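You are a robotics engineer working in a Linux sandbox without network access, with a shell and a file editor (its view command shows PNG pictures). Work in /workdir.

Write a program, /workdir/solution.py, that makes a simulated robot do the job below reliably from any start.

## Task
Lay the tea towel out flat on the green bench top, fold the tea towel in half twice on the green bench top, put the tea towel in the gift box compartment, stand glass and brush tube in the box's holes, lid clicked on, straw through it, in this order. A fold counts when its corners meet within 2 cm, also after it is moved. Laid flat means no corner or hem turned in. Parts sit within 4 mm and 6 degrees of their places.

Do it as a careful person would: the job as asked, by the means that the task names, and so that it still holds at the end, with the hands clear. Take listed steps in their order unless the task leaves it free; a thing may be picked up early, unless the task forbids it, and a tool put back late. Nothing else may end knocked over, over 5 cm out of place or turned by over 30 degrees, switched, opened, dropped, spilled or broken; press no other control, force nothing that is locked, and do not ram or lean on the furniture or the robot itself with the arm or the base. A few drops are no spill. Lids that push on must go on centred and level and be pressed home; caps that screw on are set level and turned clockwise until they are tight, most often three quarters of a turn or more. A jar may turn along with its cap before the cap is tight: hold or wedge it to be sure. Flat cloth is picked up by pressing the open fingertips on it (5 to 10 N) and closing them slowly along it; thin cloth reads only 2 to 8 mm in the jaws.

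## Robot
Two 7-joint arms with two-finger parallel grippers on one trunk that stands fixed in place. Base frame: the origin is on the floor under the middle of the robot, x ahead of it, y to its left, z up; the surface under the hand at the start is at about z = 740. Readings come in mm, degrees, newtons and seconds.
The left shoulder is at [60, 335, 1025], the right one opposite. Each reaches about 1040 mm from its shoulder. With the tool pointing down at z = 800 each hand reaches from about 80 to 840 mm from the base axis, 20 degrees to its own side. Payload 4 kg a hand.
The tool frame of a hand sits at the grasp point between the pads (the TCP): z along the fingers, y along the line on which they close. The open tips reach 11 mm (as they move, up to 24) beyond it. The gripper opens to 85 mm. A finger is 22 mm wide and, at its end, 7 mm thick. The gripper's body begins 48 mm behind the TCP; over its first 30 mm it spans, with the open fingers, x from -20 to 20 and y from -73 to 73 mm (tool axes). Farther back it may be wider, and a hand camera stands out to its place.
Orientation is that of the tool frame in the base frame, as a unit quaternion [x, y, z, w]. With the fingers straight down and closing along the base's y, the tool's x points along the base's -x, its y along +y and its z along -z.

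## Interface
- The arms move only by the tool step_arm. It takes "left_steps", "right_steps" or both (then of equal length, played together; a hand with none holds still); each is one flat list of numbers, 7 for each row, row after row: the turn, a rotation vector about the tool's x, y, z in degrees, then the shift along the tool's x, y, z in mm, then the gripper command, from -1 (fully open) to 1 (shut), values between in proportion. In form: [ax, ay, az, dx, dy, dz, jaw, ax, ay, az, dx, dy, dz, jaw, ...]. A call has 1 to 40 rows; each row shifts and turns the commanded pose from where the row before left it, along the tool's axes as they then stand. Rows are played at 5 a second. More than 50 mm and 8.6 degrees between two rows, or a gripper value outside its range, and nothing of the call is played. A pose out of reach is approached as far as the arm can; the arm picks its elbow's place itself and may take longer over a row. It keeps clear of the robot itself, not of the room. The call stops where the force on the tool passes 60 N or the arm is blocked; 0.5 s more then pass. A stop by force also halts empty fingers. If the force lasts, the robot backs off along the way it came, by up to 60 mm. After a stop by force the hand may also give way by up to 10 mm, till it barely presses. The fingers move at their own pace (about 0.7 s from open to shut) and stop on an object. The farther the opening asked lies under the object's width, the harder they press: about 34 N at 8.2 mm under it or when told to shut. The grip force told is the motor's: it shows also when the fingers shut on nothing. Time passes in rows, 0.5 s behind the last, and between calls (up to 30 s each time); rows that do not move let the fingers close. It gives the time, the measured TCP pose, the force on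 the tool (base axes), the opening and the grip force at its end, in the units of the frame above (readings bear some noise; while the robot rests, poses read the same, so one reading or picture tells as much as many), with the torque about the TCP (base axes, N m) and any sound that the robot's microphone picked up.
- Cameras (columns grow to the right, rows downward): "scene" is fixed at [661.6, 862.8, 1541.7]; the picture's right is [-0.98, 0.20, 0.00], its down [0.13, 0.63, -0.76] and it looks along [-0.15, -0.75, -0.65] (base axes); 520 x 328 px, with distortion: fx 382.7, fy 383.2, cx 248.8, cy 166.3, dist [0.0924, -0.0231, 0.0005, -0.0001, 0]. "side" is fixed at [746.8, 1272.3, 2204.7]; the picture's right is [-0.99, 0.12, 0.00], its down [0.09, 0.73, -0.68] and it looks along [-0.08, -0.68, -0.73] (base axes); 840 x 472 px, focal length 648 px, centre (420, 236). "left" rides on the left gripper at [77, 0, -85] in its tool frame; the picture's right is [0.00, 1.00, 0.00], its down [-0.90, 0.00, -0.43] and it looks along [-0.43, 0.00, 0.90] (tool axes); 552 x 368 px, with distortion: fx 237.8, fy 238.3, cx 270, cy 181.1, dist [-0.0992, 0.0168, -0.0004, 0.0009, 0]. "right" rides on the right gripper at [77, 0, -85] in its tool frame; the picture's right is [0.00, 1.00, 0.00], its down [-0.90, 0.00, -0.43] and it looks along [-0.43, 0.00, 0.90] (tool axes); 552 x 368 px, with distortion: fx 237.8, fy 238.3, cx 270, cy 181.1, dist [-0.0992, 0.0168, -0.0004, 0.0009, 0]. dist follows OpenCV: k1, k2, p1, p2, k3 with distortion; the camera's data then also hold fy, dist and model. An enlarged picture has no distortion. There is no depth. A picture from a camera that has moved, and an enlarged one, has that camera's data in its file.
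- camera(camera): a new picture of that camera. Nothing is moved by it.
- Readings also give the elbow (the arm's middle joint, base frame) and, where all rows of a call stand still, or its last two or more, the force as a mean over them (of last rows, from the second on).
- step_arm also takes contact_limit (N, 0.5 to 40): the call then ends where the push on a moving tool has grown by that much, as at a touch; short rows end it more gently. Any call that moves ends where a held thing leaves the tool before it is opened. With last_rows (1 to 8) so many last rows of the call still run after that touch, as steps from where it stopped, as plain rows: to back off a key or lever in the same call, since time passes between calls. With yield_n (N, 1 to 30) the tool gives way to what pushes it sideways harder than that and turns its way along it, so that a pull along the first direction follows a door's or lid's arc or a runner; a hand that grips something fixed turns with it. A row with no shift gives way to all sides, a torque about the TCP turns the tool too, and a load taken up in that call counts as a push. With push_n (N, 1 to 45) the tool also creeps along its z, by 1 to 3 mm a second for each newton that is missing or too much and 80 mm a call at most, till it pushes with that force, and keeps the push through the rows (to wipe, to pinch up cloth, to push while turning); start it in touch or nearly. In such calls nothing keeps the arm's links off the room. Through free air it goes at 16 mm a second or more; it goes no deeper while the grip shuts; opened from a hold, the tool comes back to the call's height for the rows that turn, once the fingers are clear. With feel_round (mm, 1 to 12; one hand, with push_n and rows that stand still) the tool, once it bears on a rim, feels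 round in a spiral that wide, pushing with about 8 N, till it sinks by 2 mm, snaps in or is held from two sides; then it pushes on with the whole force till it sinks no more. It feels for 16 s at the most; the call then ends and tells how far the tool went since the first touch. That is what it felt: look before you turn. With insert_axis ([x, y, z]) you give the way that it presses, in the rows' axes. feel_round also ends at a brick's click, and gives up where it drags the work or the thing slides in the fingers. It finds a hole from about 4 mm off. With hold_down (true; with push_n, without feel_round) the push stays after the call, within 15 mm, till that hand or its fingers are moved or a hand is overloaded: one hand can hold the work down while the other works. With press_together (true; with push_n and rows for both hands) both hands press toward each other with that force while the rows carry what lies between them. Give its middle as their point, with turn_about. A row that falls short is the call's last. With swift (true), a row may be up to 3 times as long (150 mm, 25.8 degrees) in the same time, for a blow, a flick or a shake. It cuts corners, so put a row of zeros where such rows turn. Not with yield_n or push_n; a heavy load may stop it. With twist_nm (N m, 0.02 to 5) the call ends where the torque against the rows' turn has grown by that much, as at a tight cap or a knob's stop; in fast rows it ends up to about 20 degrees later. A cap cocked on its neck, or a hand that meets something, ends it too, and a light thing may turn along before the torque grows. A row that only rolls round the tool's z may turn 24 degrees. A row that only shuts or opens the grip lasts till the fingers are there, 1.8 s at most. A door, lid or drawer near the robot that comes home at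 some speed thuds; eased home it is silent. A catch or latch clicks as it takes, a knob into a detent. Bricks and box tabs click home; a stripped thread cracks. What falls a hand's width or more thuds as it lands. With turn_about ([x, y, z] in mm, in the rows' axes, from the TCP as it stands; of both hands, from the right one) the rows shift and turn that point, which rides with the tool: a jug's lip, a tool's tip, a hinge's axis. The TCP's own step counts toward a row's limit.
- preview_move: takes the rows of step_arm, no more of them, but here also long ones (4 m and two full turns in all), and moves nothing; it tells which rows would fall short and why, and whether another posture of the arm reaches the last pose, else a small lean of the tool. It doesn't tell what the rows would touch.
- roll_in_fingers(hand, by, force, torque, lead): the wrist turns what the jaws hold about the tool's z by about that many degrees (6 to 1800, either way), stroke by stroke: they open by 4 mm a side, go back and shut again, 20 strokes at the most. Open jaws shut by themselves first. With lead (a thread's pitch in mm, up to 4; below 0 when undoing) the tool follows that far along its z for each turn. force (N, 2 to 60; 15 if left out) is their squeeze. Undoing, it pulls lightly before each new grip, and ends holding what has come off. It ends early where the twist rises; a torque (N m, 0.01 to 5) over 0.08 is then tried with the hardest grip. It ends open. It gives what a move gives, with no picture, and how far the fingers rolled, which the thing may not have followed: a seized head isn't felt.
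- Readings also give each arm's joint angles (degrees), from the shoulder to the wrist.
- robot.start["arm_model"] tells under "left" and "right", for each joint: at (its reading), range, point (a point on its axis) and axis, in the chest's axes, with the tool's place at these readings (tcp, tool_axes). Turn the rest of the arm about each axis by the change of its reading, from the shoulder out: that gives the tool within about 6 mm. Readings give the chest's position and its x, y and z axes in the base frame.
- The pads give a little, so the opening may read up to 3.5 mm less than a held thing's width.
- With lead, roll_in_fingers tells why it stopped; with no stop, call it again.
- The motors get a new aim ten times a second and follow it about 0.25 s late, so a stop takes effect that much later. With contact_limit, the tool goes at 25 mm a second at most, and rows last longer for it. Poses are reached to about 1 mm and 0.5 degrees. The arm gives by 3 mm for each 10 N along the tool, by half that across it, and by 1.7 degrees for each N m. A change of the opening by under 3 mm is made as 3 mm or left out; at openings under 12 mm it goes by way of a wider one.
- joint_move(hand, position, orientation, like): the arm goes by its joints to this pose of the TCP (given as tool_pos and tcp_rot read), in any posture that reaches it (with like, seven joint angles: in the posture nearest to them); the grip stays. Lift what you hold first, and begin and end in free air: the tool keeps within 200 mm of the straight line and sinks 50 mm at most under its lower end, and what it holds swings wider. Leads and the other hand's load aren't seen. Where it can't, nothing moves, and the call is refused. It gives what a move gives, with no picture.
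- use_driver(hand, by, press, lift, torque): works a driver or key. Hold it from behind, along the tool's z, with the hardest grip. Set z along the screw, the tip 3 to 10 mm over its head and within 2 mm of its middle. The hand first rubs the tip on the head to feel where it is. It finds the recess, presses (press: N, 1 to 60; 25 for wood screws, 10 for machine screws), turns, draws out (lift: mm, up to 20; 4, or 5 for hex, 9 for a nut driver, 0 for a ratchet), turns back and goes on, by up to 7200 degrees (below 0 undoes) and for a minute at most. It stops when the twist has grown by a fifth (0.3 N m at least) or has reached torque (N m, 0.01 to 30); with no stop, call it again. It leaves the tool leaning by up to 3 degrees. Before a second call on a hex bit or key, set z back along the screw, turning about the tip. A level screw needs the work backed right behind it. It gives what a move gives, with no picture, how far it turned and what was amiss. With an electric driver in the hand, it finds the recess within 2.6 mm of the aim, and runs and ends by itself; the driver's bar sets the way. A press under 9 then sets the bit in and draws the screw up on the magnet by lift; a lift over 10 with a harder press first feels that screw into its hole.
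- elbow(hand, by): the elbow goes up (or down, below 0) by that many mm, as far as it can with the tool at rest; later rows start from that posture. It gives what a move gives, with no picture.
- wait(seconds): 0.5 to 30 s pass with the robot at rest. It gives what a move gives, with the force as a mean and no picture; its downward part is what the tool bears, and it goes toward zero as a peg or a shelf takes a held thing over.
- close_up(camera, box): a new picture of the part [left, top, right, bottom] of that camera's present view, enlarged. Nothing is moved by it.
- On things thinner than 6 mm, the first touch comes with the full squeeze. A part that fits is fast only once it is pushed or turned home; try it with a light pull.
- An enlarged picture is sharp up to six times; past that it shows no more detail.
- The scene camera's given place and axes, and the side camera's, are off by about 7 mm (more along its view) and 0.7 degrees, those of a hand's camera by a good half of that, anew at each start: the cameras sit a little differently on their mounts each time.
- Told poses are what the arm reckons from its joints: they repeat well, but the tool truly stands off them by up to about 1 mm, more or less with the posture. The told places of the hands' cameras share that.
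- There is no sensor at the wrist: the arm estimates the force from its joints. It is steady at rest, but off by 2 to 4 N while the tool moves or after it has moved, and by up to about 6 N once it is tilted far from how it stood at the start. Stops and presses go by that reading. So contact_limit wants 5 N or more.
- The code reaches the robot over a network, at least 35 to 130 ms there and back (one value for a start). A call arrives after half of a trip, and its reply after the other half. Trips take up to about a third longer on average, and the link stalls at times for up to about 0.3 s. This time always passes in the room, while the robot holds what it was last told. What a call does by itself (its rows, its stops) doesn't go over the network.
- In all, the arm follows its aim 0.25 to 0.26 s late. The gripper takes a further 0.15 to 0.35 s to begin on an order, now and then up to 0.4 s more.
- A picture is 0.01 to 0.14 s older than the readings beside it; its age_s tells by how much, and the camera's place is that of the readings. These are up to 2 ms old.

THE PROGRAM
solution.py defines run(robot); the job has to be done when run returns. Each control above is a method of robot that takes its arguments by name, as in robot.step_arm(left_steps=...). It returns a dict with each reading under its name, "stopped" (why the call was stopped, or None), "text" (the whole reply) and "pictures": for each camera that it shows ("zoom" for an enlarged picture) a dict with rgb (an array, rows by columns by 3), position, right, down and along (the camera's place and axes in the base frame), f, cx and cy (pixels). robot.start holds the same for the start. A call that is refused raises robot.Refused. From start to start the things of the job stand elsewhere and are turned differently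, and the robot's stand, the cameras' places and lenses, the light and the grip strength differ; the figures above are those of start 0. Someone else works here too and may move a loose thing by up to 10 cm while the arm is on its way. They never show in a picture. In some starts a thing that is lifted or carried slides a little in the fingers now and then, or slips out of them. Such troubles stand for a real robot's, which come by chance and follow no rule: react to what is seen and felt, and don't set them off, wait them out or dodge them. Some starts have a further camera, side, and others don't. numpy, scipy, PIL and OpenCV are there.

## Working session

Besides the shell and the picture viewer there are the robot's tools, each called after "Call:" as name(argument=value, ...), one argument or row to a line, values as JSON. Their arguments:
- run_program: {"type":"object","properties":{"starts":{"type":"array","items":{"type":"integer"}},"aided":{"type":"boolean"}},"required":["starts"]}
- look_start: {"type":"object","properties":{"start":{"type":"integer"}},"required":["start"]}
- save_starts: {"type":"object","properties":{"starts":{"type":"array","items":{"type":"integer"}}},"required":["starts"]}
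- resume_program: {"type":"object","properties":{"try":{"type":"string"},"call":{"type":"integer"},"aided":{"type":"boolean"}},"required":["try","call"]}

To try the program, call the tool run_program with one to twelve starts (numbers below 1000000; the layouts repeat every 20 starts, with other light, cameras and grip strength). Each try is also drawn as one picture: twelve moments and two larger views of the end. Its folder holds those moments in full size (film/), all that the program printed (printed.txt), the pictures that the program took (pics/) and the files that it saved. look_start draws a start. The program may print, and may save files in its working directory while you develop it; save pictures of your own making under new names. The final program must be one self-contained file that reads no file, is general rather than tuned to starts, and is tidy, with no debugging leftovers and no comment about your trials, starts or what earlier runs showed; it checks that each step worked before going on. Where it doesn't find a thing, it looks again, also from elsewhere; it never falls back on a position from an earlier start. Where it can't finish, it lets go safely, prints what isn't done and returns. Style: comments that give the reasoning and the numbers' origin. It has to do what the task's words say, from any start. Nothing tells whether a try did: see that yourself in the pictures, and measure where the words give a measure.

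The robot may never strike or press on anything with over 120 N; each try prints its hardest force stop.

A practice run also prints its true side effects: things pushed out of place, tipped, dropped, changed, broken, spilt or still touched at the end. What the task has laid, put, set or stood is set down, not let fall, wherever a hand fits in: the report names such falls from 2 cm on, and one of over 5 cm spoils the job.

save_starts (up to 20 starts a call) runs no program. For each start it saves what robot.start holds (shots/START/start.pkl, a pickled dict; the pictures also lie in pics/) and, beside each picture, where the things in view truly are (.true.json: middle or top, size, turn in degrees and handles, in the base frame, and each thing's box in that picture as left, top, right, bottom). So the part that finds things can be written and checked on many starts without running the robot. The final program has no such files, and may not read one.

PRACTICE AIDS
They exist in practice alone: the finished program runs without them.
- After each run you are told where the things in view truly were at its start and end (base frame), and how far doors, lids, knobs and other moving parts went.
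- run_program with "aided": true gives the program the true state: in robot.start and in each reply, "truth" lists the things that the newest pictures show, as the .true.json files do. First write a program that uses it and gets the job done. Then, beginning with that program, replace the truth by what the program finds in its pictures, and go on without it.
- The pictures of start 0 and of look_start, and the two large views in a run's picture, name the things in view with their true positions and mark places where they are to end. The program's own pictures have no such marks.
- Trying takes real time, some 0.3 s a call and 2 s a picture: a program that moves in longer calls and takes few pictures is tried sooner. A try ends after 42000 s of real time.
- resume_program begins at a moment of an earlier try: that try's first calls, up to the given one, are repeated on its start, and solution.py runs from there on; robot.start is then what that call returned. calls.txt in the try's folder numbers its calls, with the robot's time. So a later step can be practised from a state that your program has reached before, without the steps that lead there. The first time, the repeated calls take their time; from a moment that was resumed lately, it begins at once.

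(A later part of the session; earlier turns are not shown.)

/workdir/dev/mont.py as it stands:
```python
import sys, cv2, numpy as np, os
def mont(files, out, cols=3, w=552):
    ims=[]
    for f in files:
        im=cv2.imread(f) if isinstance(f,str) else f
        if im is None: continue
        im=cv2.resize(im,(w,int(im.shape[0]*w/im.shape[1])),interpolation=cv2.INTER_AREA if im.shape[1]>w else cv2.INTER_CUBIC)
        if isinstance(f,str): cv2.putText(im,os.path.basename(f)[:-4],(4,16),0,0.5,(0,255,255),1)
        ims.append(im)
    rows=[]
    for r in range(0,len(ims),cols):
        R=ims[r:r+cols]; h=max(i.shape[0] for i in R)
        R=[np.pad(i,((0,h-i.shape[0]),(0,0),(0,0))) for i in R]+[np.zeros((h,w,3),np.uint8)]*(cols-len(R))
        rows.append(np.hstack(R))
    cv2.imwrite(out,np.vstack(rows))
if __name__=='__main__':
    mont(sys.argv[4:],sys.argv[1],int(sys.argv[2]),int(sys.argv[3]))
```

Call:
run_program(
  starts=[8,9,10,11,12,13,14,15,16,17,18,19],
  aided=true,
)

```text
start 8: the program ran to its end; ended at 234 s after 104 calls; force stops 0; side effects: gift towel is still touched; picture: runs/009_start8/film.png
truly, at the start (base frame, mm): tea towel middle [455.0, 444.0, 768.0], its own corners [[553.0, 548.0, 760.0], [540.0, 455.0, 747.0], [389.0, 351.0, 741.0], [433.0, 521.0, 775.0]], 18% lying open; green bench top top [630.0, 230.0, 740.0], turned 90.0 degrees; gift box compartment top [709.0, 21.0, 744.0], turned 11.0 degrees; gift box middle [674.0, 14.0, 760.0], turned 11.0 degrees; gift glass middle [317.0, -59.0, 801.0], turned 91.0 degrees; short steel straw middle [318.0, -129.0, 822.0], turned 91.0 degrees; green brush tube middle [319.0, -185.0, 801.0], turned 91.0 degrees; dark gift lid middle [315.0, 23.0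, 753.0], turned 91.0 degrees; narrow parts tray middle [317.0, -77.0, 754.0], turned -89.0 degrees
truly, at the end (base frame, mm): tea towel middle [438.0, 466.0, 753.0], its own corners [[564.0, 486.0, 749.0], [518.0, 496.0, 744.0], [497.0, 571.0, 742.0], [475.0, 497.0, 765.0]], 23% lying open; green bench top top [630.0, 230.0, 740.0], turned 90.0 degrees; gift box compartment top [709.0, 21.0, 744.0], turned 11.0 degrees; gift box middle [674.0, 14.0, 760.0], turned 11.0 degrees; gift glass middle [317.0, -59.0, 801.0], turned 91.0 degrees; short steel straw middle [318.0, -129.0, 822.0], turned 91.0 degrees; green brush tube middle [319.0, -185.0, 801.0], turned 91.0 degrees; dark gift lid middle [315.0, 23.0, 753.0], turned 91.0 degrees

start 9: the program ran to its end; ended at 183 s after 85 calls; force stops 0; side effects: none; picture: runs/009_start9/film.png
truly, at the start (base frame, mm): tea towel middle [489.0, 417.0, 761.0], its own corners [[629.0, 481.0, 751.0], [611.0, 406.0, 741.0], [372.0, 345.0, 741.0], [468.0, 497.0, 754.0]], 23% lying open; green bench top top [630.0, 230.0, 740.0], turned 90.0 degrees; gift box compartment top [547.0, 77.0, 744.0], turned 93.0 degrees; gift box middle [549.0, 41.0, 760.0], turned 93.0 degrees; gift glass middle [324.0, -96.0, 801.0], turned 90.0 degrees; short steel straw middle [325.0, -166.0, 822.0], turned 90.0 degrees; green brush tube middle [325.0, -222.0, 801.0], turned 90.0 degrees; dark gift lid middle [324.0, -14.0, 753.0], turned 90.0 degrees; narrow parts tray middle [324.0, -114.0, 754.0], turned -90.0 degrees
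truly, at the end (base frame, mm): tea towel middle [452.0, 435.0, 750.0], its own corners [[448.0, 488.0, 741.0], [538.0, 536.0, 742.0], [451.0, 594.0, 746.0], [597.0, 414.0, 741.0]], 40% lying open; green bench top top [630.0, 230.0, 740.0], turned 90.0 degrees; gift box compartment top [541.0, 64.0, 744.0], turned 93.0 degrees; gift box middle [542.0, 28.0, 760.0], turned 93.0 degrees; gift glass middle [324.0, -96.0, 801.0], turned 90.0 degrees; short steel straw middle [325.0, -166.0, 822.0], turned 90.0 degrees; green brush tube middle [325.0, -222.0, 801.0], turned 90.0 degrees; dark gift lid middle [324.0, -14.0, 753.0], turned 90.0 degrees; narrow parts tray middle [324.0, -114.0, 754.0], turned -90.0 degrees

start 10: the program ran to its end; ended at 101 s after 40 calls; force stops 0; side effects: none; picture: runs/009_start10/film.png
truly, at the start (base frame, mm): tea towel middle [373.0, 376.0, 764.0], its own corners [[433.0, 502.0, 755.0], [477.0, 387.0, 741.0], [287.0, 290.0, 741.0], [412.0, 370.0, 763.0]], 21% lying open; green bench top top [630.0, 230.0, 740.0], turned 90.0 degrees; gift box compartment top [537.0, -181.0, 744.0], turned -94.0 degrees; gift box middle [539.0, -145.0, 760.0], turned -94.0 degrees; gift glass middle [303.0, -33.0, 801.0], turned 92.0 degrees; short steel straw middle [305.0, -103.0, 822.0], turned 92.0 degrees; green brush tube middle [307.0, -158.0, 801.0], turned 92.0 degrees; dark gift lid middle [300.0, 49.0, 753.0], turned 92.0 degrees; narrow parts tray middle [303.0, -51.0, 754.0], turned -88.0 degrees
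truly, at the end (base frame, mm): tea towel middle [393.0, 549.0, 749.0], its own corners [[356.0, 809.0, 743.0], [410.0, 573.0, 741.0], [522.0, 357.0, 741.0], [369.0, 481.0, 741.0]], 43% lying open; green bench top top [630.0, 230.0, 740.0], turned 90.0 degrees; gift box compartment top [537.0, -181.0, 744.0], turned -94.0 degrees; gift box middle [539.0, -145.0, 760.0], turned -94.0 degrees; gift glass middle [303.0, -33.0, 801.0], turned 92.0 degrees; short steel straw middle [305.0, -103.0, 822.0], turned 92.0 degrees; green brush tube middle [307.0, -158.0, 801.0], turned 92.0 degrees; dark gift lid middle [300.0, 49.0, 753.0], turned 92.0 degrees; narrow parts tray middle [303.0, -51.0, 754.0], turned -88.0 degrees

start 11: the program ran to its end; ended at 107 s after 44 calls; force stops 0; side effects: none; picture: runs/009_start11/film.png
truly, at the start (base frame, mm): tea towel middle [402.0, 439.0, 764.0], its own corners [[496.0, 541.0, 749.0], [497.0, 487.0, 749.0], [367.0, 382.0, 820.0], [454.0, 518.0, 778.0]], 20% lying open; green bench top top [630.0, 230.0, 740.0], turned 90.0 degrees; gift box compartment top [594.0, 78.0, 744.0], turned 114.0 degrees; gift box middle [609.0, 45.0, 760.0], turned 114.0 degrees; gift glass middle [300.0, -78.0, 801.0], turned 92.0 degrees; short steel straw middle [302.0, -148.0, 822.0], turned 92.0 degrees; green brush tube middle [305.0, -204.0, 801.0], turned 92.0 degrees; dark gift lid middle [297.0, 4.0, 753.0], turned 92.0 degrees; narrow parts tray middle [300.0, -96.0, 754.0], turned -88.0 degrees
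truly, at the end (base frame, mm): tea towel middle [388.0, 602.0, 752.0], its own corners [[389.0, 855.0, 741.0], [461.0, 604.0, 754.0], [380.0, 377.0, 741.0], [365.0, 550.0, 741.0]], 33% lying open; green bench top top [630.0, 230.0, 740.0], turned 90.0 degrees; gift box compartment top [594.0, 78.0, 744.0], turned 114.0 degrees; gift box middle [609.0, 45.0, 760.0], turned 114.0 degrees; gift glass middle [300.0, -78.0, 801.0], turned 92.0 degrees; short steel straw middle [302.0, -148.0, 822.0], turned 92.0 degrees; green brush tube middle [305.0, -204.0, 801.0], turned 92.0 degrees; dark gift lid middle [297.0, 4.0, 753.0], turned 92.0 degrees

start 12: the program ran to its end; ended at 245 s after 113 calls; force stops 0; side effects: none; picture: runs/009_start12/film.png
truly, at the start (base frame, mm): tea towel middle [459.0, 380.0, 762.0], its own corners [[592.0, 455.0, 757.0], [560.0, 374.0, 743.0], [359.0, 328.0, 741.0], [433.0, 436.0, 763.0]], 23% lying open; green bench top top [630.0, 230.0, 740.0], turned 90.0 degrees; gift box compartment top [568.0, -44.0, 744.0], turned -72.0 degrees; gift box middle [557.0, -10.0, 760.0], turned -72.0 degrees; gift glass middle [297.0, -73.0, 801.0], turned 92.0 degrees; short steel straw middle [299.0, -143.0, 822.0], turned 92.0 degrees; green brush tube middle [302.0, -199.0, 801.0], turned 92.0 degrees; dark gift lid middle [293.0, 9.0, 753.0], turned 92.0 degrees; narrow parts tray middle [297.0, -91.0, 754.0], turned -88.0 degrees
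truly, at the end (base frame, mm): tea towel middle [472.0, 379.0, 751.0], its own corners [[582.0, 432.0, 756.0], [579.0, 405.0, 749.0], [579.0, 410.0, 751.0], [570.0, 431.0, 767.0]], 23% lying open; green bench top top [630.0, 230.0, 740.0], turned 90.0 degrees; gift box compartment top [568.0, -44.0, 744.0], turned -72.0 degrees; gift box middle [557.0, -10.0, 760.0], turned -72.0 degrees; gift glass middle [297.0, -73.0, 801.0], turned 92.0 degrees; short steel straw middle [299.0, -143.0, 822.0], turned 92.0 degrees; green brush tube middle [302.0, -199.0, 801.0], turned 92.0 degrees; dark gift lid middle [293.0, 9.0, 753.0], turned 92.0 degrees; narrow parts tray middle [297.0, -91.0, 754.0], turned -88.0 degrees

start 13: the program ran to its end; ended at 257 s after 112 calls; force stops 0; side effects: gift towel is still touched; picture: runs/009_start13/film.png
truly, at the start (base frame, mm): tea towel middle [399.0, 420.0, 763.0], its own corners [[456.0, 535.0, 741.0], [484.0, 442.0, 741.0], [306.0, 312.0, 742.0], [442.0, 476.0, 784.0]], 22% lying open; green bench top top [630.0, 280.0, 740.0], turned 90.0 degrees; gift box compartment top [566.0, 19.0, 744.0], turned -104.0 degrees; gift box middle [575.0, 54.0, 760.0], turned -104.0 degrees; gift glass middle [313.0, 25.0, 801.0], turned 92.0 degrees; short steel straw middle [315.0, -45.0, 822.0], turned 92.0 degrees; green brush tube middle [316.0, -101.0, 801.0], turned 92.0 degrees; dark gift lid middle [311.0, 107.0, 753.0], turned 92.0 degrees; narrow parts tray middle [314.0, 7.0, 754.0], turned -88.0 degrees
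truly, at the end (base frame, mm): tea towel middle [456.0, 492.0, 753.0], its own corners [[405.0, 637.0, 741.0], [563.0, 552.0, 759.0], [585.0, 536.0, 742.0], [586.0, 482.0, 741.0]], 34% lying open; green bench top top [630.0, 280.0, 740.0], turned 90.0 degrees; gift box compartment top [566.0, 19.0, 744.0], turned -104.0 degrees; gift box middle [575.0, 54.0, 760.0], turned -104.0 degrees; gift glass middle [313.0, 25.0, 801.0], turned 92.0 degrees; short steel straw middle [315.0, -45.0, 822.0], turned 92.0 degrees; green brush tube middle [316.0, -101.0, 801.0], turned 92.0 degrees; dark gift lid middle [311.0, 107.0, 753.0], turned 92.0 degrees; narrow parts tray middle [314.0, 7.0, 754.0], turned -88.0 degrees

start 14: the program ran to its end; ended at 121 s after 41 calls; force stops 0; side effects: gift towel is still touched; picture: runs/009_start14/film.png
truly, at the start (base frame, mm): tea towel middle [418.0, 414.0, 763.0], its own corners [[509.0, 533.0, 757.0], [511.0, 452.0, 741.0], [336.0, 317.0, 741.0], [471.0, 474.0, 782.0]], 22% lying open; green bench top top [630.0, 230.0, 740.0], turned 90.0 degrees; gift box compartment top [565.0, 40.0, 744.0], turned 114.0 degrees; gift box middle [580.0, 7.0, 760.0], turned 114.0 degrees; gift glass middle [306.0, -44.0, 801.0], turned 96.0 degrees; short steel straw middle [313.0, -114.0, 822.0], turned 96.0 degrees; green brush tube middle [319.0, -169.0, 801.0], turned 96.0 degrees; dark gift lid middle [297.0, 37.0, 753.0], turned 96.0 degrees; narrow parts tray middle [308.0, -62.0, 754.0], turned -84.0 degrees
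truly, at the end (base frame, mm): tea towel middle [290.0, 285.0, 851.0], its own corners [[334.0, 430.0, 741.0], [351.0, 338.0, 747.0], [344.0, 250.0, 1032.0], [384.0, 227.0, 833.0]], 15% lying open; green bench top top [630.0, 230.0, 740.0], turned 90.0 degrees; gift box compartment top [565.0, 40.0, 744.0], turned 114.0 degrees; gift box middle [580.0, 7.0, 760.0], turned 114.0 degrees; gift glass middle [306.0, -44.0, 801.0], turned 96.0 degrees; short steel straw middle [313.0, -114.0, 822.0], turned 96.0 degrees; green brush tube middle [319.0, -169.0, 801.0], turned 96.0 degrees; dark gift lid middle [297.0, 37.0, 753.0], turned 96.0 degrees; narrow parts tray middle [308.0, -62.0, 754.0], turned -84.0 degrees

start 15: the program ran to its end; ended at 108 s after 40 calls; force stops 0; side effects: none; picture: runs/009_start15/film.png
truly, at the start (base frame, mm): tea towel middle [411.0, 395.0, 761.0], its own corners [[540.0, 489.0, 760.0], [531.0, 405.0, 741.0], [334.0, 366.0, 741.0], [347.0, 464.0, 744.0]], 24% lying open; green bench top top [630.0, 230.0, 740.0], turned 90.0 degrees; gift box compartment top [587.0, 130.0, 744.0], turned 92.0 degrees; gift box middle [588.0, 94.0, 760.0], turned 92.0 degrees; gift glass middle [339.0, -64.0, 801.0], turned 90.0 degrees; short steel straw middle [340.0, -134.0, 822.0], turned 90.0 degrees; green brush tube middle [340.0, -190.0, 801.0], turned 90.0 degrees; dark gift lid middle [339.0, 18.0, 753.0], turned 90.0 degrees; narrow parts tray middle [339.0, -82.0, 754.0], turned -90.0 degrees
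truly, at the end (base frame, mm): tea towel middle [386.0, 606.0, 751.0], its own corners [[440.0, 719.0, 741.0], [367.0, 845.0, 741.0], [422.0, 484.0, 741.0], [309.0, 384.0, 747.0]], 53% lying open; green bench top top [630.0, 230.0, 740.0], turned 90.0 degrees; gift box compartment top [587.0, 130.0, 744.0], turned 92.0 degrees; gift box middle [588.0, 94.0, 760.0], turned 92.0 degrees; gift glass middle [339.0, -64.0, 801.0], turned 90.0 degrees; short steel straw middle [340.0, -134.0, 822.0], turned 90.0 degrees; green brush tube middle [340.0, -190.0, 801.0], turned 90.0 degrees; dark gift lid middle [339.0, 18.0, 753.0], turned 90.0 degrees

start 16: the program ran to its end; ended at 271 s after 118 calls; force stops 0; side effects: none; picture: runs/009_start16/film.png
truly, at the start (base frame, mm): tea towel middle [469.0, 420.0, 760.0], its own corners [[582.0, 521.0, 766.0], [568.0, 446.0, 750.0], [395.0, 293.0, 741.0], [496.0, 473.0, 776.0]], 23% lying open; green bench top top [630.0, 230.0, 740.0], turned 90.0 degrees; gift box compartment top [551.0, 123.0, 744.0], turned 86.0 degrees; gift box middle [549.0, 87.0, 760.0], turned 86.0 degrees; gift glass middle [299.0, -66.0, 801.0], turned 87.0 degrees; short steel straw middle [295.0, -135.0, 822.0], turned 87.0 degrees; green brush tube middle [292.0, -191.0, 801.0], turned 87.0 degrees; dark gift lid middle [304.0, 16.0, 753.0], turned 87.0 degrees; narrow parts tray middle [298.0, -84.0, 754.0], turned -93.0 degrees
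truly, at the end (base frame, mm): tea towel middle [454.0, 466.0, 756.0], its own corners [[414.0, 429.0, 741.0], [552.0, 521.0, 784.0], [579.0, 505.0, 748.0], [543.0, 534.0, 741.0]], 22% lying open; green bench top top [630.0, 230.0, 740.0], turned 90.0 degrees; gift box compartment top [546.0, 108.0, 744.0], turned 87.0 degrees; gift box middle [544.0, 72.0, 760.0], turned 87.0 degrees; gift glass middle [299.0, -66.0, 801.0], turned 87.0 degrees; short steel straw middle [295.0, -135.0, 822.0], turned 87.0 degrees; green brush tube middle [292.0, -191.0, 801.0], turned 87.0 degrees; dark gift lid middle [304.0, 16.0, 753.0], turned 87.0 degrees; narrow parts tray middle [298.0, -84.0, 754.0], turned -93.0 degrees

start 17: the program ran to its end; ended at 237 s after 109 calls; force stops 0; side effects: none; picture: runs/009_start17/film.png
truly, at the start (base frame, mm): tea towel middle [469.0, 459.0, 764.0], its own corners [[600.0, 538.0, 751.0], [566.0, 437.0, 741.0], [380.0, 459.0, 742.0], [510.0, 503.0, 779.0]], 21% lying open; green bench top top [630.0, 230.0, 740.0], turned 90.0 degrees; gift box compartment top [573.0, -38.0, 744.0], turned -80.0 degrees; gift box middle [567.0, -2.0, 760.0], turned -80.0 degrees; gift glass middle [304.0, -61.0, 801.0], turned 94.0 degrees; short steel straw middle [309.0, -131.0, 822.0], turned 94.0 degrees; green brush tube middle [313.0, -187.0, 801.0], turned 94.0 degrees; dark gift lid middle [298.0, 21.0, 753.0], turned 94.0 degrees; narrow parts tray middle [305.0, -79.0, 754.0], turned -86.0 degrees
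truly, at the end (base frame, mm): tea towel middle [454.0, 428.0, 751.0], its own corners [[562.0, 467.0, 744.0], [555.0, 445.0, 741.0], [551.0, 446.0, 741.0], [561.0, 470.0, 749.0]], 24% lying open; green bench top top [630.0, 230.0, 740.0], turned 90.0 degrees; gift box compartment top [573.0, -38.0, 744.0], turned -80.0 degrees; gift box middle [567.0, -2.0, 760.0], turned -80.0 degrees; gift glass middle [304.0, -61.0, 801.0], turned 94.0 degrees; short steel straw middle [309.0, -131.0, 822.0], turned 94.0 degrees; green brush tube middle [313.0, -187.0, 801.0], turned 94.0 degrees; dark gift lid middle [298.0, 21.0, 753.0], turned 94.0 degrees; narrow parts tray middle [305.0, -79.0, 754.0], turned -86.0 degrees

start 18: the program ran to its end; ended at 125 s after 41 calls; force stops 0; side effects: gift towel is still touched; picture: runs/009_start18/film.png
truly, at the start (base frame, mm): tea towel middle [416.0, 418.0, 765.0], its own corners [[504.0, 533.0, 752.0], [496.0, 435.0, 746.0], [323.0, 329.0, 741.0], [435.0, 455.0, 775.0]], 19% lying open; green bench top top [630.0, 230.0, 740.0], turned 90.0 degrees; gift box compartment top [581.0, -46.0, 744.0], turned -68.0 degrees; gift box middle [568.0, -12.0, 760.0], turned -68.0 degrees; gift glass middle [300.0, -26.0, 801.0], turned 93.0 degrees; short steel straw middle [304.0, -96.0, 822.0], turned 93.0 degrees; green brush tube middle [307.0, -152.0, 801.0], turned 93.0 degrees; dark gift lid middle [295.0, 56.0, 753.0], turned 93.0 degrees; narrow parts tray middle [301.0, -44.0, 754.0], turned -87.0 degrees
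truly, at the end (base frame, mm): tea towel middle [289.0, 512.0, 989.0], its own corners [[327.0, 597.0, 774.0], [300.0, 623.0, 1045.0], [297.0, 315.0, 1030.0], [338.0, 562.0, 975.0]], 18% lying open; green bench top top [630.0, 230.0, 740.0], turned 90.0 degrees; gift box compartment top [581.0, -46.0, 744.0], turned -68.0 degrees; gift box middle [568.0, -12.0, 760.0], turned -68.0 degrees; gift glass middle [300.0, -26.0, 801.0], turned 93.0 degrees; short steel straw middle [304.0, -96.0, 822.0], turned 93.0 degrees; green brush tube middle [307.0, -152.0, 801.0], turned 93.0 degrees; dark gift lid middle [295.0, 56.0, 753.0], turned 93.0 degrees

start 19: the program ran to its end; ended at 81 s after 29 calls; force stops 0; side effects: gift towel is still touched; picture: runs/009_start19/film.png
truly, at the start (base frame, mm): tea towel middle [481.0, 544.0, 763.0], its own corners [[607.0, 624.0, 750.0], [598.0, 544.0, 741.0], [359.0, 498.0, 741.0], [539.0, 574.0, 787.0]], 24% lying open; green bench top top [630.0, 330.0, 740.0], turned 90.0 degrees; gift box compartment top [578.0, 47.0, 744.0], turned -87.0 degrees; gift box middle [576.0, 83.0, 760.0], turned -87.0 degrees; gift glass middle [304.0, 44.0, 801.0], turned 87.0 degrees; short steel straw middle [301.0, -26.0, 822.0], turned 87.0 degrees; green brush tube middle [298.0, -82.0, 801.0], turned 87.0 degrees; dark gift lid middle [309.0, 126.0, 753.0], turned 87.0 degrees; narrow parts tray middle [304.0, 26.0, 754.0], turned -93.0 degrees
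truly, at the end (base frame, mm): tea towel middle [314.0, 424.0, 788.0], its own corners [[307.0, 267.0, 964.0], [302.0, 381.0, 754.0], [336.0, 640.0, 782.0], [442.0, 439.0, 743.0]], 29% lying open; green bench top top [630.0, 330.0, 740.0], turned 90.0 degrees; gift box compartment top [578.0, 47.0, 744.0], turned -87.0 degrees; gift box middle [576.0, 83.0, 760.0], turned -87.0 degrees; gift glass middle [304.0, 44.0, 801.0], turned 87.0 degrees; short steel straw middle [301.0, -26.0, 822.0], turned 87.0 degrees; green brush tube middle [298.0, -82.0, 801.0], turned 87.0 degrees; dark gift lid middle [309.0, 126.0, 753.0], turned 87.0 degrees; narrow parts tray middle [304.0, 26.0, 754.0], turned -93.0 degrees
```

```bash
cd /workdir; for i in 8 9 10 11 12 13 14 15 16 17 18 19; do f=runs/009_start$i/log.txt; echo "== $i $(head -1 $f | grep -oE "'W': [0-9]+|'rel': '[a-z]+'|'end': '[a-z]+'|'cend': '[a-z]+'" | tr '\n' ' ') passes $(grep -cE '^pass' $f) long $(grep -c '^long' $f) miss $(grep MISS $f | cut -d' ' -f2,3 | tr '\n' ',')"; grep -E "^(FLAT|FOLD|AGAIN|LOST)|STOP|SHORT" $f | cut -c1-110; done
```

```text
== 8 'W': 58 'rel': 'soft' 'end': 'bis' 'cend': 'perp'  passes 4 long 0 miss edge right,edge right,edge right,carry right,carry right,carry right,
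FLAT False
FOLD1 [[-12, 101], [0, -34]]
FOLD2 [[-93, 34], [-34, 86], [-13, -69]] max 130
LOST no grip carry
== 9 'W': 58 'rel': 'press' 'end': 'par' 'cend': 'perp'  passes 2 long 0 miss 
FLAT True
FOLD1 [[3, 21], [3, 0]]
FOLD2 [[-9, -8], [6, 14], [-13, -6]] max 17
AGAIN [[1, -1], [-142, 69], [151, -81]] max 171
AGAIN [[149, -74], [-87, 58], [146, -180]] max 231
== 10 'W': 52 'rel': 'press' 'end': 'perp' 'cend': 'perp'  passes 0 long 3 miss tip right,tip right,tip right,
LOST no grip tip
== 11 'W': 48 'rel': 'soft' 'end': 'bis' 'cend': 'perp'  passes 0 long 3 miss first left,tip right,tip right,tip right,
  STOP stopped in row 1 (left hand): the held thing left the tool; the commanded pose is now the measured one
LOST no grip tip
== 12 'W': 58 'rel': 'soft' 'end': 'par' 'cend': 'bis'  passes 4 long 0 miss edge right,f1 right,
  STOP stopped in row 10 (right hand): the held thing left the tool; the commanded pose is now the measured on
FLAT False
FOLD1 [[9, 38], [-14, -24]]
FOLD2 [[-18, 0], [-7, 17], [-14, -4]] max 27
AGAIN [[-14, 4], [-5, 22], [-9, 6]] max 34
AGAIN [[-12, -1], [0, 5], [-9, 21]] max 32
== 13 'W': 58 'rel': 'press' 'end': 'perp' 'cend': 'bis'  passes 4 long 1 miss carry right,carry right,carry right,
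FLAT False
FOLD1 [[-11, 12], [-10, 4]]
FOLD2 [[-17, 10], [-6, 16], [-11, -2]] max 22
AGAIN [[-7, 4], [-212, 149], [204, -125]] max 259
LOST no grip carry
== 14 'W': 52 'rel': 'press' 'end': 'bis' 'cend': 'bis'  passes 0 long 3 miss 
  STOP stopped in row 18 (left hand): the held thing left the tool; the commanded pose is now the measured one
LOST stopped in row 18 (left hand): the held thing left the tool; the commanded pose is now the measured one
== 15 'W': 48 'rel': 'soft' 'end': 'par' 'cend': 'bis'  passes 0 long 3 miss tip right,tip right,tip right,
LOST no grip tip
== 16 'W': 58 'rel': 'soft' 'end': 'perp' 'cend': 'perp'  passes 4 long 1 miss edge right,
  STOP stopped in row 10 (left hand): the held thing left the tool; the commanded pose is now the measured one
FLAT False
FOLD1 [[-6, 38], [7, -37]]
FOLD2 [[-46, 24], [-16, 14], [-25, 0]] max 59
AGAIN [[-34, 26], [-12, 8], [-13, 12]] max 52
AGAIN [[-27, 16], [-129, -105], [138, 92]] max 181
== 17 'W': 58 'rel': 'press' 'end': 'bis' 'cend': 'perp'  passes 4 long 0 miss edge right,
FLAT True
FOLD1 [[-11, 11], [-16, -3]]
FOLD2 [[-12, -1], [-1, 5], [-8, 4]] max 14
AGAIN [[-7, -1], [-5, 14], [2, 0]] max 16
AGAIN [[-1, 3], [-4, 1], [10, 24]] max 27
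== 18 'W': 52 'rel': 'press' 'end': 'par' 'cend': 'perp'  passes 0 long 3 miss 
  STOP stopped in row 24 (right hand): the arm was blocked; the commanded pose is now the measured one
LOST stopped in row 24 (right hand): the arm was blocked; the commanded pose is now the measured one
== 19 'W': 48 'rel': 'soft' 'end': 'perp' 'cend': 'perp'  passes 0 long 1 miss 
  STOP stopped in row 8 (left hand): the held thing left the tool; the commanded pose is now the measured one
LOST stopped in row 8 (left hand): the held thing left the tool; the commanded pose is now the measured one
```

```bash
cd /workdir; for i in 10 11 14 15 18 19 13 16; do echo "== $i"; grep -E "^   tip|^PINCH (first|tip)" runs/009_start$i/log.txt | cut -c1-170 | head -7; done
```

```text
== 10
PINCH first left OK W 58 lean 0 F 6.2 w 1.8 41.7 Fxy [0.4, 0.4] dt 3.7
   tip [[381, 819, 787], [373, 591, 741], [431, 405, 741], [317, 518, 741]] tips [[381, 789, 766], [381, 261, 923]]
PINCH first left OK W 58 lean 0 F 11.7 w 2.4 42.4 Fxy [-0.3, 1.9] dt 4.1
   tip [[332, 399, 747], [319, 624, 741], [362, 834, 741], [417, 666, 741]] tips [[377, 789, 765], [380, 260, 921]]
PINCH first left OK W 58 lean 0 F 10.7 w 2.8 42.0 Fxy [-0.6, 0.9] dt 8.2
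   tip [[378, 808, 776], [405, 574, 741], [441, 351, 742], [366, 484, 741]] tips [[378, 789, 765], [381, 262, 922]]
PINCH tip right MISS W 58 lean 14 F 4.8 w 0.0 33.6 Fxy [-1.5, 1.5] dt 3.4
== 11
PINCH first left OK W 58 lean 0 F 9.1 w 47.6 0.1 Fxy [-0.1, 0.5] dt 1.6
   tip [[496, 542, 749], [497, 487, 749], [367, 382, 820], [454, 518, 778]] tips [[382, 819, 766], [379, 301, 923]]
PINCH first left OK W 58 lean 0 F 14.6 w 4.3 20.3 Fxy [-1.6, -2.8] dt 4.2
   tip [[406, 612, 741], [422, 674, 741], [274, 866, 754], [305, 702, 748]] tips [[381, 819, 767], [382, 302, 921]]
PINCH first left MISS W 58 lean 0 F 8.6 w 0.0 0.1 Fxy [-3.0, -0.4] dt 7.7
PINCH first left OK W 66 lean 0 F 8.7 w 3.2 13.1 Fxy [-1.1, -1.7] dt 3.4
   tip [[380, 842, 764], [459, 605, 755], [380, 375, 741], [365, 548, 741]] tips [[381, 819, 767], [382, 302, 923]]
== 14
PINCH first left OK W 58 lean 0 F 4.4 w 2.3 36.9 Fxy [0.7, -0.7] dt 3.8
   tip [[381, 814, 776], [415, 671, 743], [414, 431, 741], [329, 508, 741]] tips [[381, 793, 766], [379, 264, 923]]
PINCH first left OK W 58 lean 0 F 7.9 w 3.9 7.6 Fxy [0.8, 1.3] dt 8.2
   tip [[292, 414, 748], [455, 505, 741], [381, 811, 782], [396, 733, 741]] tips [[381, 792, 767], [381, 264, 922]]
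PINCH first left OK W 58 lean 0 F 6.0 w 2.3 36.4 Fxy [0.4, 0.5] dt 4.0
   tip [[383, 814, 773], [364, 594, 741], [491, 393, 741], [359, 466, 741]] tips [[383, 792, 765], [380, 263, 921]]
PINCH tip right OK W 58 lean 29 F 5.9 w 2.3 34.5 Fxy [1.2, -1.6] dt 8.4
== 15
PINCH first left OK W 58 lean 0 F 3.6 w 2.9 4.9 Fxy [0.0, -0.5] dt 7.9
   tip [[377, 835, 792], [309, 700, 742], [393, 519, 741], [350, 489, 743]] tips [[377, 818, 764], [377, 310, 924]]
PINCH first left OK W 58 lean 0 F 10.7 w 2.1 43.3 Fxy [0.0, -1.0] dt 3.6
   tip [[395, 522, 747], [356, 476, 741], [338, 743, 741], [429, 850, 742]] tips [[380, 819, 767], [383, 308, 921]]
PINCH first left OK W 58 lean 0 F 6.4 w 2.3 6.9 Fxy [-0.3, -0.7] dt 7.7
   tip [[440, 719, 741], [370, 834, 750], [422, 484, 742], [313, 383, 749]] tips [[379, 820, 766], [380, 309, 924]]
PINCH tip right MISS W 58 lean 8 F 5.1 w 0.0 33.7 Fxy [-1.1, -0.1] dt 3.4
== 18
PINCH first left OK W 58 lean 0 F 6.6 w 2.2 29.0 Fxy [1.8, -1.2] dt 3.6
   tip [[381, 809, 782], [420, 577, 777], [426, 369, 741], [307, 494, 741]] tips [[381, 789, 766], [380, 261, 923]]
PINCH first left OK W 58 lean 0 F 7.5 w 4.0 29.0 Fxy [0.7, -2.2] dt 4.7
   tip [[351, 428, 742], [452, 536, 741], [383, 803, 778], [423, 622, 741]] tips [[382, 788, 765], [380, 261, 922]]
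PINCH first left OK W 58 lean 0 F 8.1 w 2.9 6.8 Fxy [0.5, -1.0] dt 7.7
   tip [[381, 798, 791], [362, 587, 741], [377, 370, 741], [456, 483, 741]] tips [[382, 789, 768], [381, 259, 923]]
PINCH tip right OK W 58 lean 11 F 7.2 w 3.2 7.7 Fxy [2.5, -0.1] dt 8.0
== 19
PINCH first left OK W 58 lean 0 F 5.7 w 1.9 21.2 Fxy [0.0, 0.5] dt 3.5
   tip [[379, 836, 775], [313, 609, 741], [463, 417, 755], [324, 446, 762]] tips [[380, 820, 765], [380, 302, 925]]
PINCH first left OK W 58 lean 0 F 9.4 w 2.9 9.1 Fxy [0.2, -2.3] dt 3.2
   tip [[368, 359, 748], [431, 480, 754], [380, 837, 784], [286, 653, 742]] tips [[379, 820, 768], [380, 301, 921]]
PINCH tip right OK W 58 lean 13 F 6.3 w 2.9 5.1 Fxy [-0.8, 1.1] dt 12.2
== 13
PINCH first left OK W 58 lean 0 F 10.1 w 14.3 22.2 Fxy [-0.3, -1.0] dt 3.1
   tip [[376, 840, 766], [336, 639, 741], [411, 382, 742], [312, 483, 741]] tips [[380, 820, 766], [378, 295, 924]]
PINCH first left OK W 58 lean 0 F 9.7 w 2.4 24.6 Fxy [-1.8, -0.6] dt 8.3
   tip [[360, 344, 741], [430, 497, 745], [380, 834, 783], [466, 595, 741]] tips [[380, 820, 767], [381, 295, 921]]
PINCH tip right OK W 58 lean 10 F 4.6 w 2.4 10.6 Fxy [0.3, 0.7] dt 8.0
== 16
PINCH first left OK W 58 lean 0 F 4.8 w 2.5 41.4 Fxy [0.3, 1.0] dt 3.9
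   tip [[383, 839, 791], [406, 736, 744], [430, 420, 741], [287, 599, 741]] tips [[384, 820, 767], [379, 308, 924]]
PINCH first left OK W 58 lean 0 F 9.8 w 1.5 33.9 Fxy [-0.5, -0.8] dt 7.6
   tip [[362, 343, 741], [436, 501, 741], [378, 843, 770], [357, 654, 741]] tips [[380, 822, 768], [380, 308, 922]]
PINCH tip right OK W 58 lean 10 F 3.8 w 2.9 10.4 Fxy [0.0, 0.1] dt 7.8
```

```bash
cd /workdir && L=""; for i in 8 12 13 16 17; do for p in pass1 pass2 pass3 pass4; do f=$(ls runs/009_start$i/s*_$p.jpg); cp $f v/${p}_$i.jpg; L="$L v/${p}_$i.jpg"; done; done; python3 dev/mont.py v/m.png 4 380 $L
```

```text
(no output)
```

View /workdir/v/m.png

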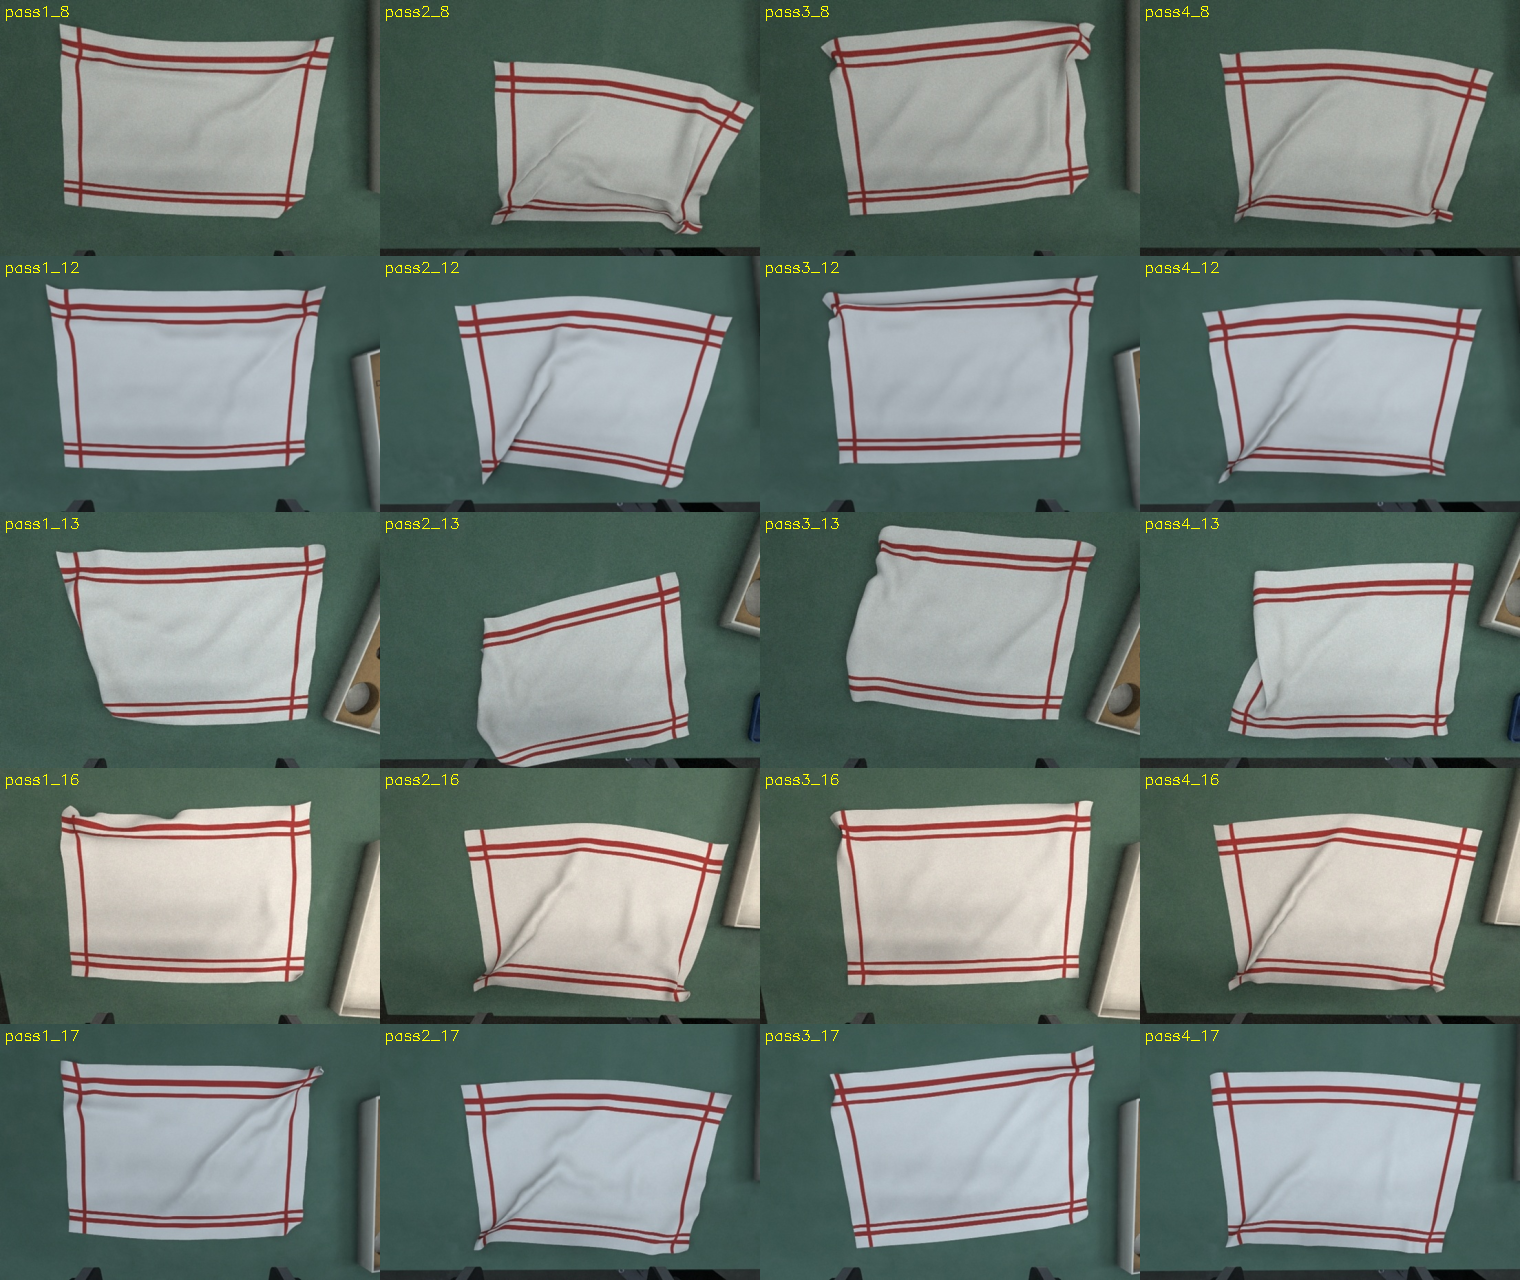

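```bash
cd /workdir && for i in 9 17; do echo "== $i"; sed -n '/^pass1/,$p' runs/009_start$i/log.txt | grep -vE "^(release|curtain|hang|laid|placed)|_hang" | cut -c1-175 | tail -$([ $i = 9 ] && echo 36 || echo 34); done; L=""; for i in 9 17 12 13; do for p in fold1 f2_held f2_heldR fold2; do f=$(ls runs/009_start$i/s*_$p.jpg); cp $f v/${p}_$i.jpg; L="$L v/${p}_$i.jpg"; done; f=$(ls runs/009_start$i/s*_again.jpg | head -1); cp $f v/again_$i.jpg; L="$L v/again_$i.jpg"; done; python3 dev/mont.py v/m.png 5 330 $L
```

```text
== 9
PINCH edge left OK W 58 lean 0 F 6.0 w 2.7 6.9 Fxy [0.3, -3.6] dt 2.6
PINCH edge right OK W 58 lean 2 F 6.2 w 2.7 4.4 Fxy [1.1, 3.1] dt 2.6
   held [[472, 662, 781], [743, 653, 742], [730, 227, 741], [471, 250, 776]] tips [[488, 646, 766], [485, 263, 765]]
D 379.8
   laid [[279, 645, 772], [560, 643, 742], [543, 208, 741], [283, 239, 756]] tips [[295, 629, 756], [296, 250, 756]]
pass2 t 89.2 real 777
   towel [[278, 650, 759], [561, 642, 743], [544, 208, 741], [268, 233, 741]] open 0.92 top 760.0 sides [283, 434, 277, 417] diag 516 503
FLAT True
PINCH f1 left OK W 58 lean 0 F 7.1 w 2.4 23.9 Fxy [-0.4, -0.6] dt 2.5
PINCH f1 right OK W 58 lean 0 F 6.1 w 2.7 3.5 Fxy [0.5, 1.2] dt 2.5
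   f1_held [[274, 645, 741], [571, 620, 742], [534, 208, 787], [279, 236, 763]] tips [[520, 226, 765], [294, 247, 765]]
   f1_near [[582, 243, 741], [558, 537, 741], [536, 497, 804], [530, 247, 783]] tips [[519, 478, 781], [520, 258, 783]]
   f1_over [[585, 245, 741], [558, 537, 741], [557, 525, 779], [577, 265, 758]] tips [[543, 505, 756], [566, 274, 758]]
fold1 t 119.1 real 1014
   towel [[571, 228, 741], [563, 524, 741], [566, 524, 756], [574, 249, 742]] open 0.49 top 760.0 sides [296, 15, 275, 21] diag 296 275
FOLD1 [[3, 21], [3, 0]]
PINCH f2 left OK W 58 lean 0 F 6.7 w 4.5 4.1 Fxy [0.5, -0.5] dt 3.3
PINCH f2 right OK W 52 lean 0 F 5.5 w 2.7 6.1 Fxy [0.5, 0.6] dt 3.3
   f2_held [[567, 230, 764], [575, 501, 741], [577, 504, 754], [563, 241, 770]] tips [[547, 254, 765], [401, 248, 766]]
   f2_near [[578, 443, 780], [579, 444, 741], [584, 463, 741], [567, 441, 787]] tips [[549, 435, 782], [478, 312, 786]]
   f2_over [[585, 447, 758], [580, 444, 741], [584, 464, 741], [573, 448, 764]] tips [[555, 441, 759], [483, 311, 759]]
fold2 t 143.1 real 1276
   towel [[590, 442, 745], [588, 426, 744], [594, 440, 741], [581, 434, 751]] open 0.26 top 785.0 sides [16, 15, 17, 13] diag 6 12
FOLD2 [[-9, -8], [6, 14], [-13, -6]] max 17
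PINCH carry left OK W 58 lean 0 F 7.5 w 3.6 23.1 Fxy [-0.3, -0.3] dt 2.6
PINCH carry right OK W 52 lean 6 F 5.3 w 14.4 21.2 Fxy [-0.1, 1.4] dt 2.6
   c_held [[586, 428, 775], [583, 431, 765], [590, 439, 752], [581, 437, 782]] tips [[561, 423, 765], [458, 298, 765]]
again t 162.7 real 1461
   towel [[592, 437, 748], [584, 448, 745], [442, 517, 741], [593, 436, 751]] open 0.33 top 787.0 sides [13, 157, 171, 3] diag 170 16
AGAIN [[1, -1], [-142, 69], [151, -81]] max 171
PINCH carry left OK W 58 lean 0 F 8.8 w 4.8 14.4 Fxy [-1.1, -1.6] dt 2.7
PINCH carry right OK W 52 lean 6 F 5.1 w 3.6 23.8 Fxy [1.8, 1.4] dt 2.7
   c_held [[582, 427, 743], [570, 473, 741], [469, 525, 741], [583, 435, 741]] tips [[526, 447, 766], [423, 320, 766]]
again t 182.6 real 1661
   towel [[448, 488, 741], [538, 536, 742], [451, 594, 746], [597, 414, 741]] open 0.4 top 782.0 sides [102, 104, 231, 166] diag 106 135
AGAIN [[149, -74], [-87, 58], [146, -180]] max 231
== 17
   held [[441, 613, 774], [714, 636, 744], [765, 222, 747], [493, 201, 775]] tips [[454, 603, 766], [506, 220, 765]]
D 383.7
   laid [[283, 642, 765], [564, 637, 742], [551, 203, 741], [279, 231, 766]] tips [[295, 630, 756], [296, 247, 755]]
pass4 t 140.4 real 1172
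   towel [[278, 643, 750], [566, 636, 741], [551, 203, 741], [263, 232, 741]] open 0.96 top 756.0 sides [288, 433, 289, 411] diag 517 505
FLAT True
PINCH f1 left OK W 58 lean 0 F 8.0 w 3.6 7.7 Fxy [-1.4, 0.1] dt 2.6
PINCH f1 right OK W 58 lean 0 F 8.3 w 3.1 3.1 Fxy [1.8, 1.0] dt 2.6
   f1_held [[281, 643, 744], [576, 618, 741], [529, 221, 788], [272, 231, 768]] tips [[528, 222, 764], [289, 245, 766]]
   f1_near [[593, 243, 741], [573, 535, 750], [518, 488, 805], [535, 235, 786]] tips [[518, 488, 782], [521, 251, 783]]
   f1_over [[606, 248, 741], [572, 538, 750], [556, 509, 779], [591, 254, 762]] tips [[556, 509, 756], [576, 269, 760]]
fold1 t 170.6 real 1472
   towel [[592, 225, 741], [582, 520, 748], [566, 517, 763], [581, 236, 743]] open 0.5 top 763.0 sides [295, 22, 282, 15] diag 293 284
FOLD1 [[-11, 11], [-16, -3]]
PINCH f2 left OK W 58 lean 0 F 7.4 w 4.5 5.6 Fxy [-5.2, -0.3] dt 2.6
PINCH f2 right OK W 58 lean 0 F 7.8 w 3.1 4.7 Fxy [5.0, -0.1] dt 2.6
   f2_held [[576, 220, 767], [589, 494, 747], [574, 495, 762], [569, 235, 781]] tips [[557, 245, 765], [400, 238, 765]]
   f2_near [[581, 445, 785], [564, 456, 745], [562, 459, 741], [564, 443, 799]] tips [[551, 440, 781], [474, 307, 784]]
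   f2_over [[565, 445, 760], [564, 456, 743], [562, 459, 741], [548, 445, 774]] tips [[535, 441, 757], [457, 305, 760]]
fold2 t 196.5 real 1726
   towel [[566, 447, 745], [563, 437, 742], [562, 442, 741], [554, 446, 748]] open 0.27 top 773.0 sides [10, 5, 11, 12] diag 7 14
FOLD2 [[-12, -1], [-1, 5], [-8, 4]] max 14
PINCH carry left OK W 58 lean 0 F 10.3 w 5.9 9.0 Fxy [0.6, -0.6] dt 2.6
PINCH carry right OK W 52 lean 4 F 8.2 w 1.1 1.9 Fxy [-0.5, -0.3] dt 2.6
   c_held [[562, 432, 781], [560, 431, 763], [555, 432, 750], [549, 433, 785]] tips [[535, 431, 765], [431, 303, 765]]
again t 216.2 real 1930
   towel [[566, 459, 746], [562, 444, 741], [557, 458, 741], [559, 458, 749]] open 0.25 top 776.0 sides [16, 14, 8, 7] diag 10 16
AGAIN [[-7, -1], [-5, 14], [2, 0]] max 16
PINCH carry left OK W 58 lean 0 F 8.6 w 5.9 18.8 Fxy [-0.8, -0.1] dt 2.6
PINCH carry right OK W 52 lean 7 F 5.2 w 3.6 32.4 Fxy [-0.1, 0.3] dt 2.6
   c_held [[563, 453, 779], [556, 443, 770], [553, 448, 765], [554, 452, 785]] tips [[534, 442, 765], [430, 317, 767]]
again t 236.2 real 2134
   towel [[562, 467, 744], [555, 445, 741], [551, 446, 741], [561, 470, 749]] open 0.24 top 777.0 sides [23, 4, 27, 5] diag 23 26
AGAIN [[-1, 3], [-4, 1], [10, 24]] max 27
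```

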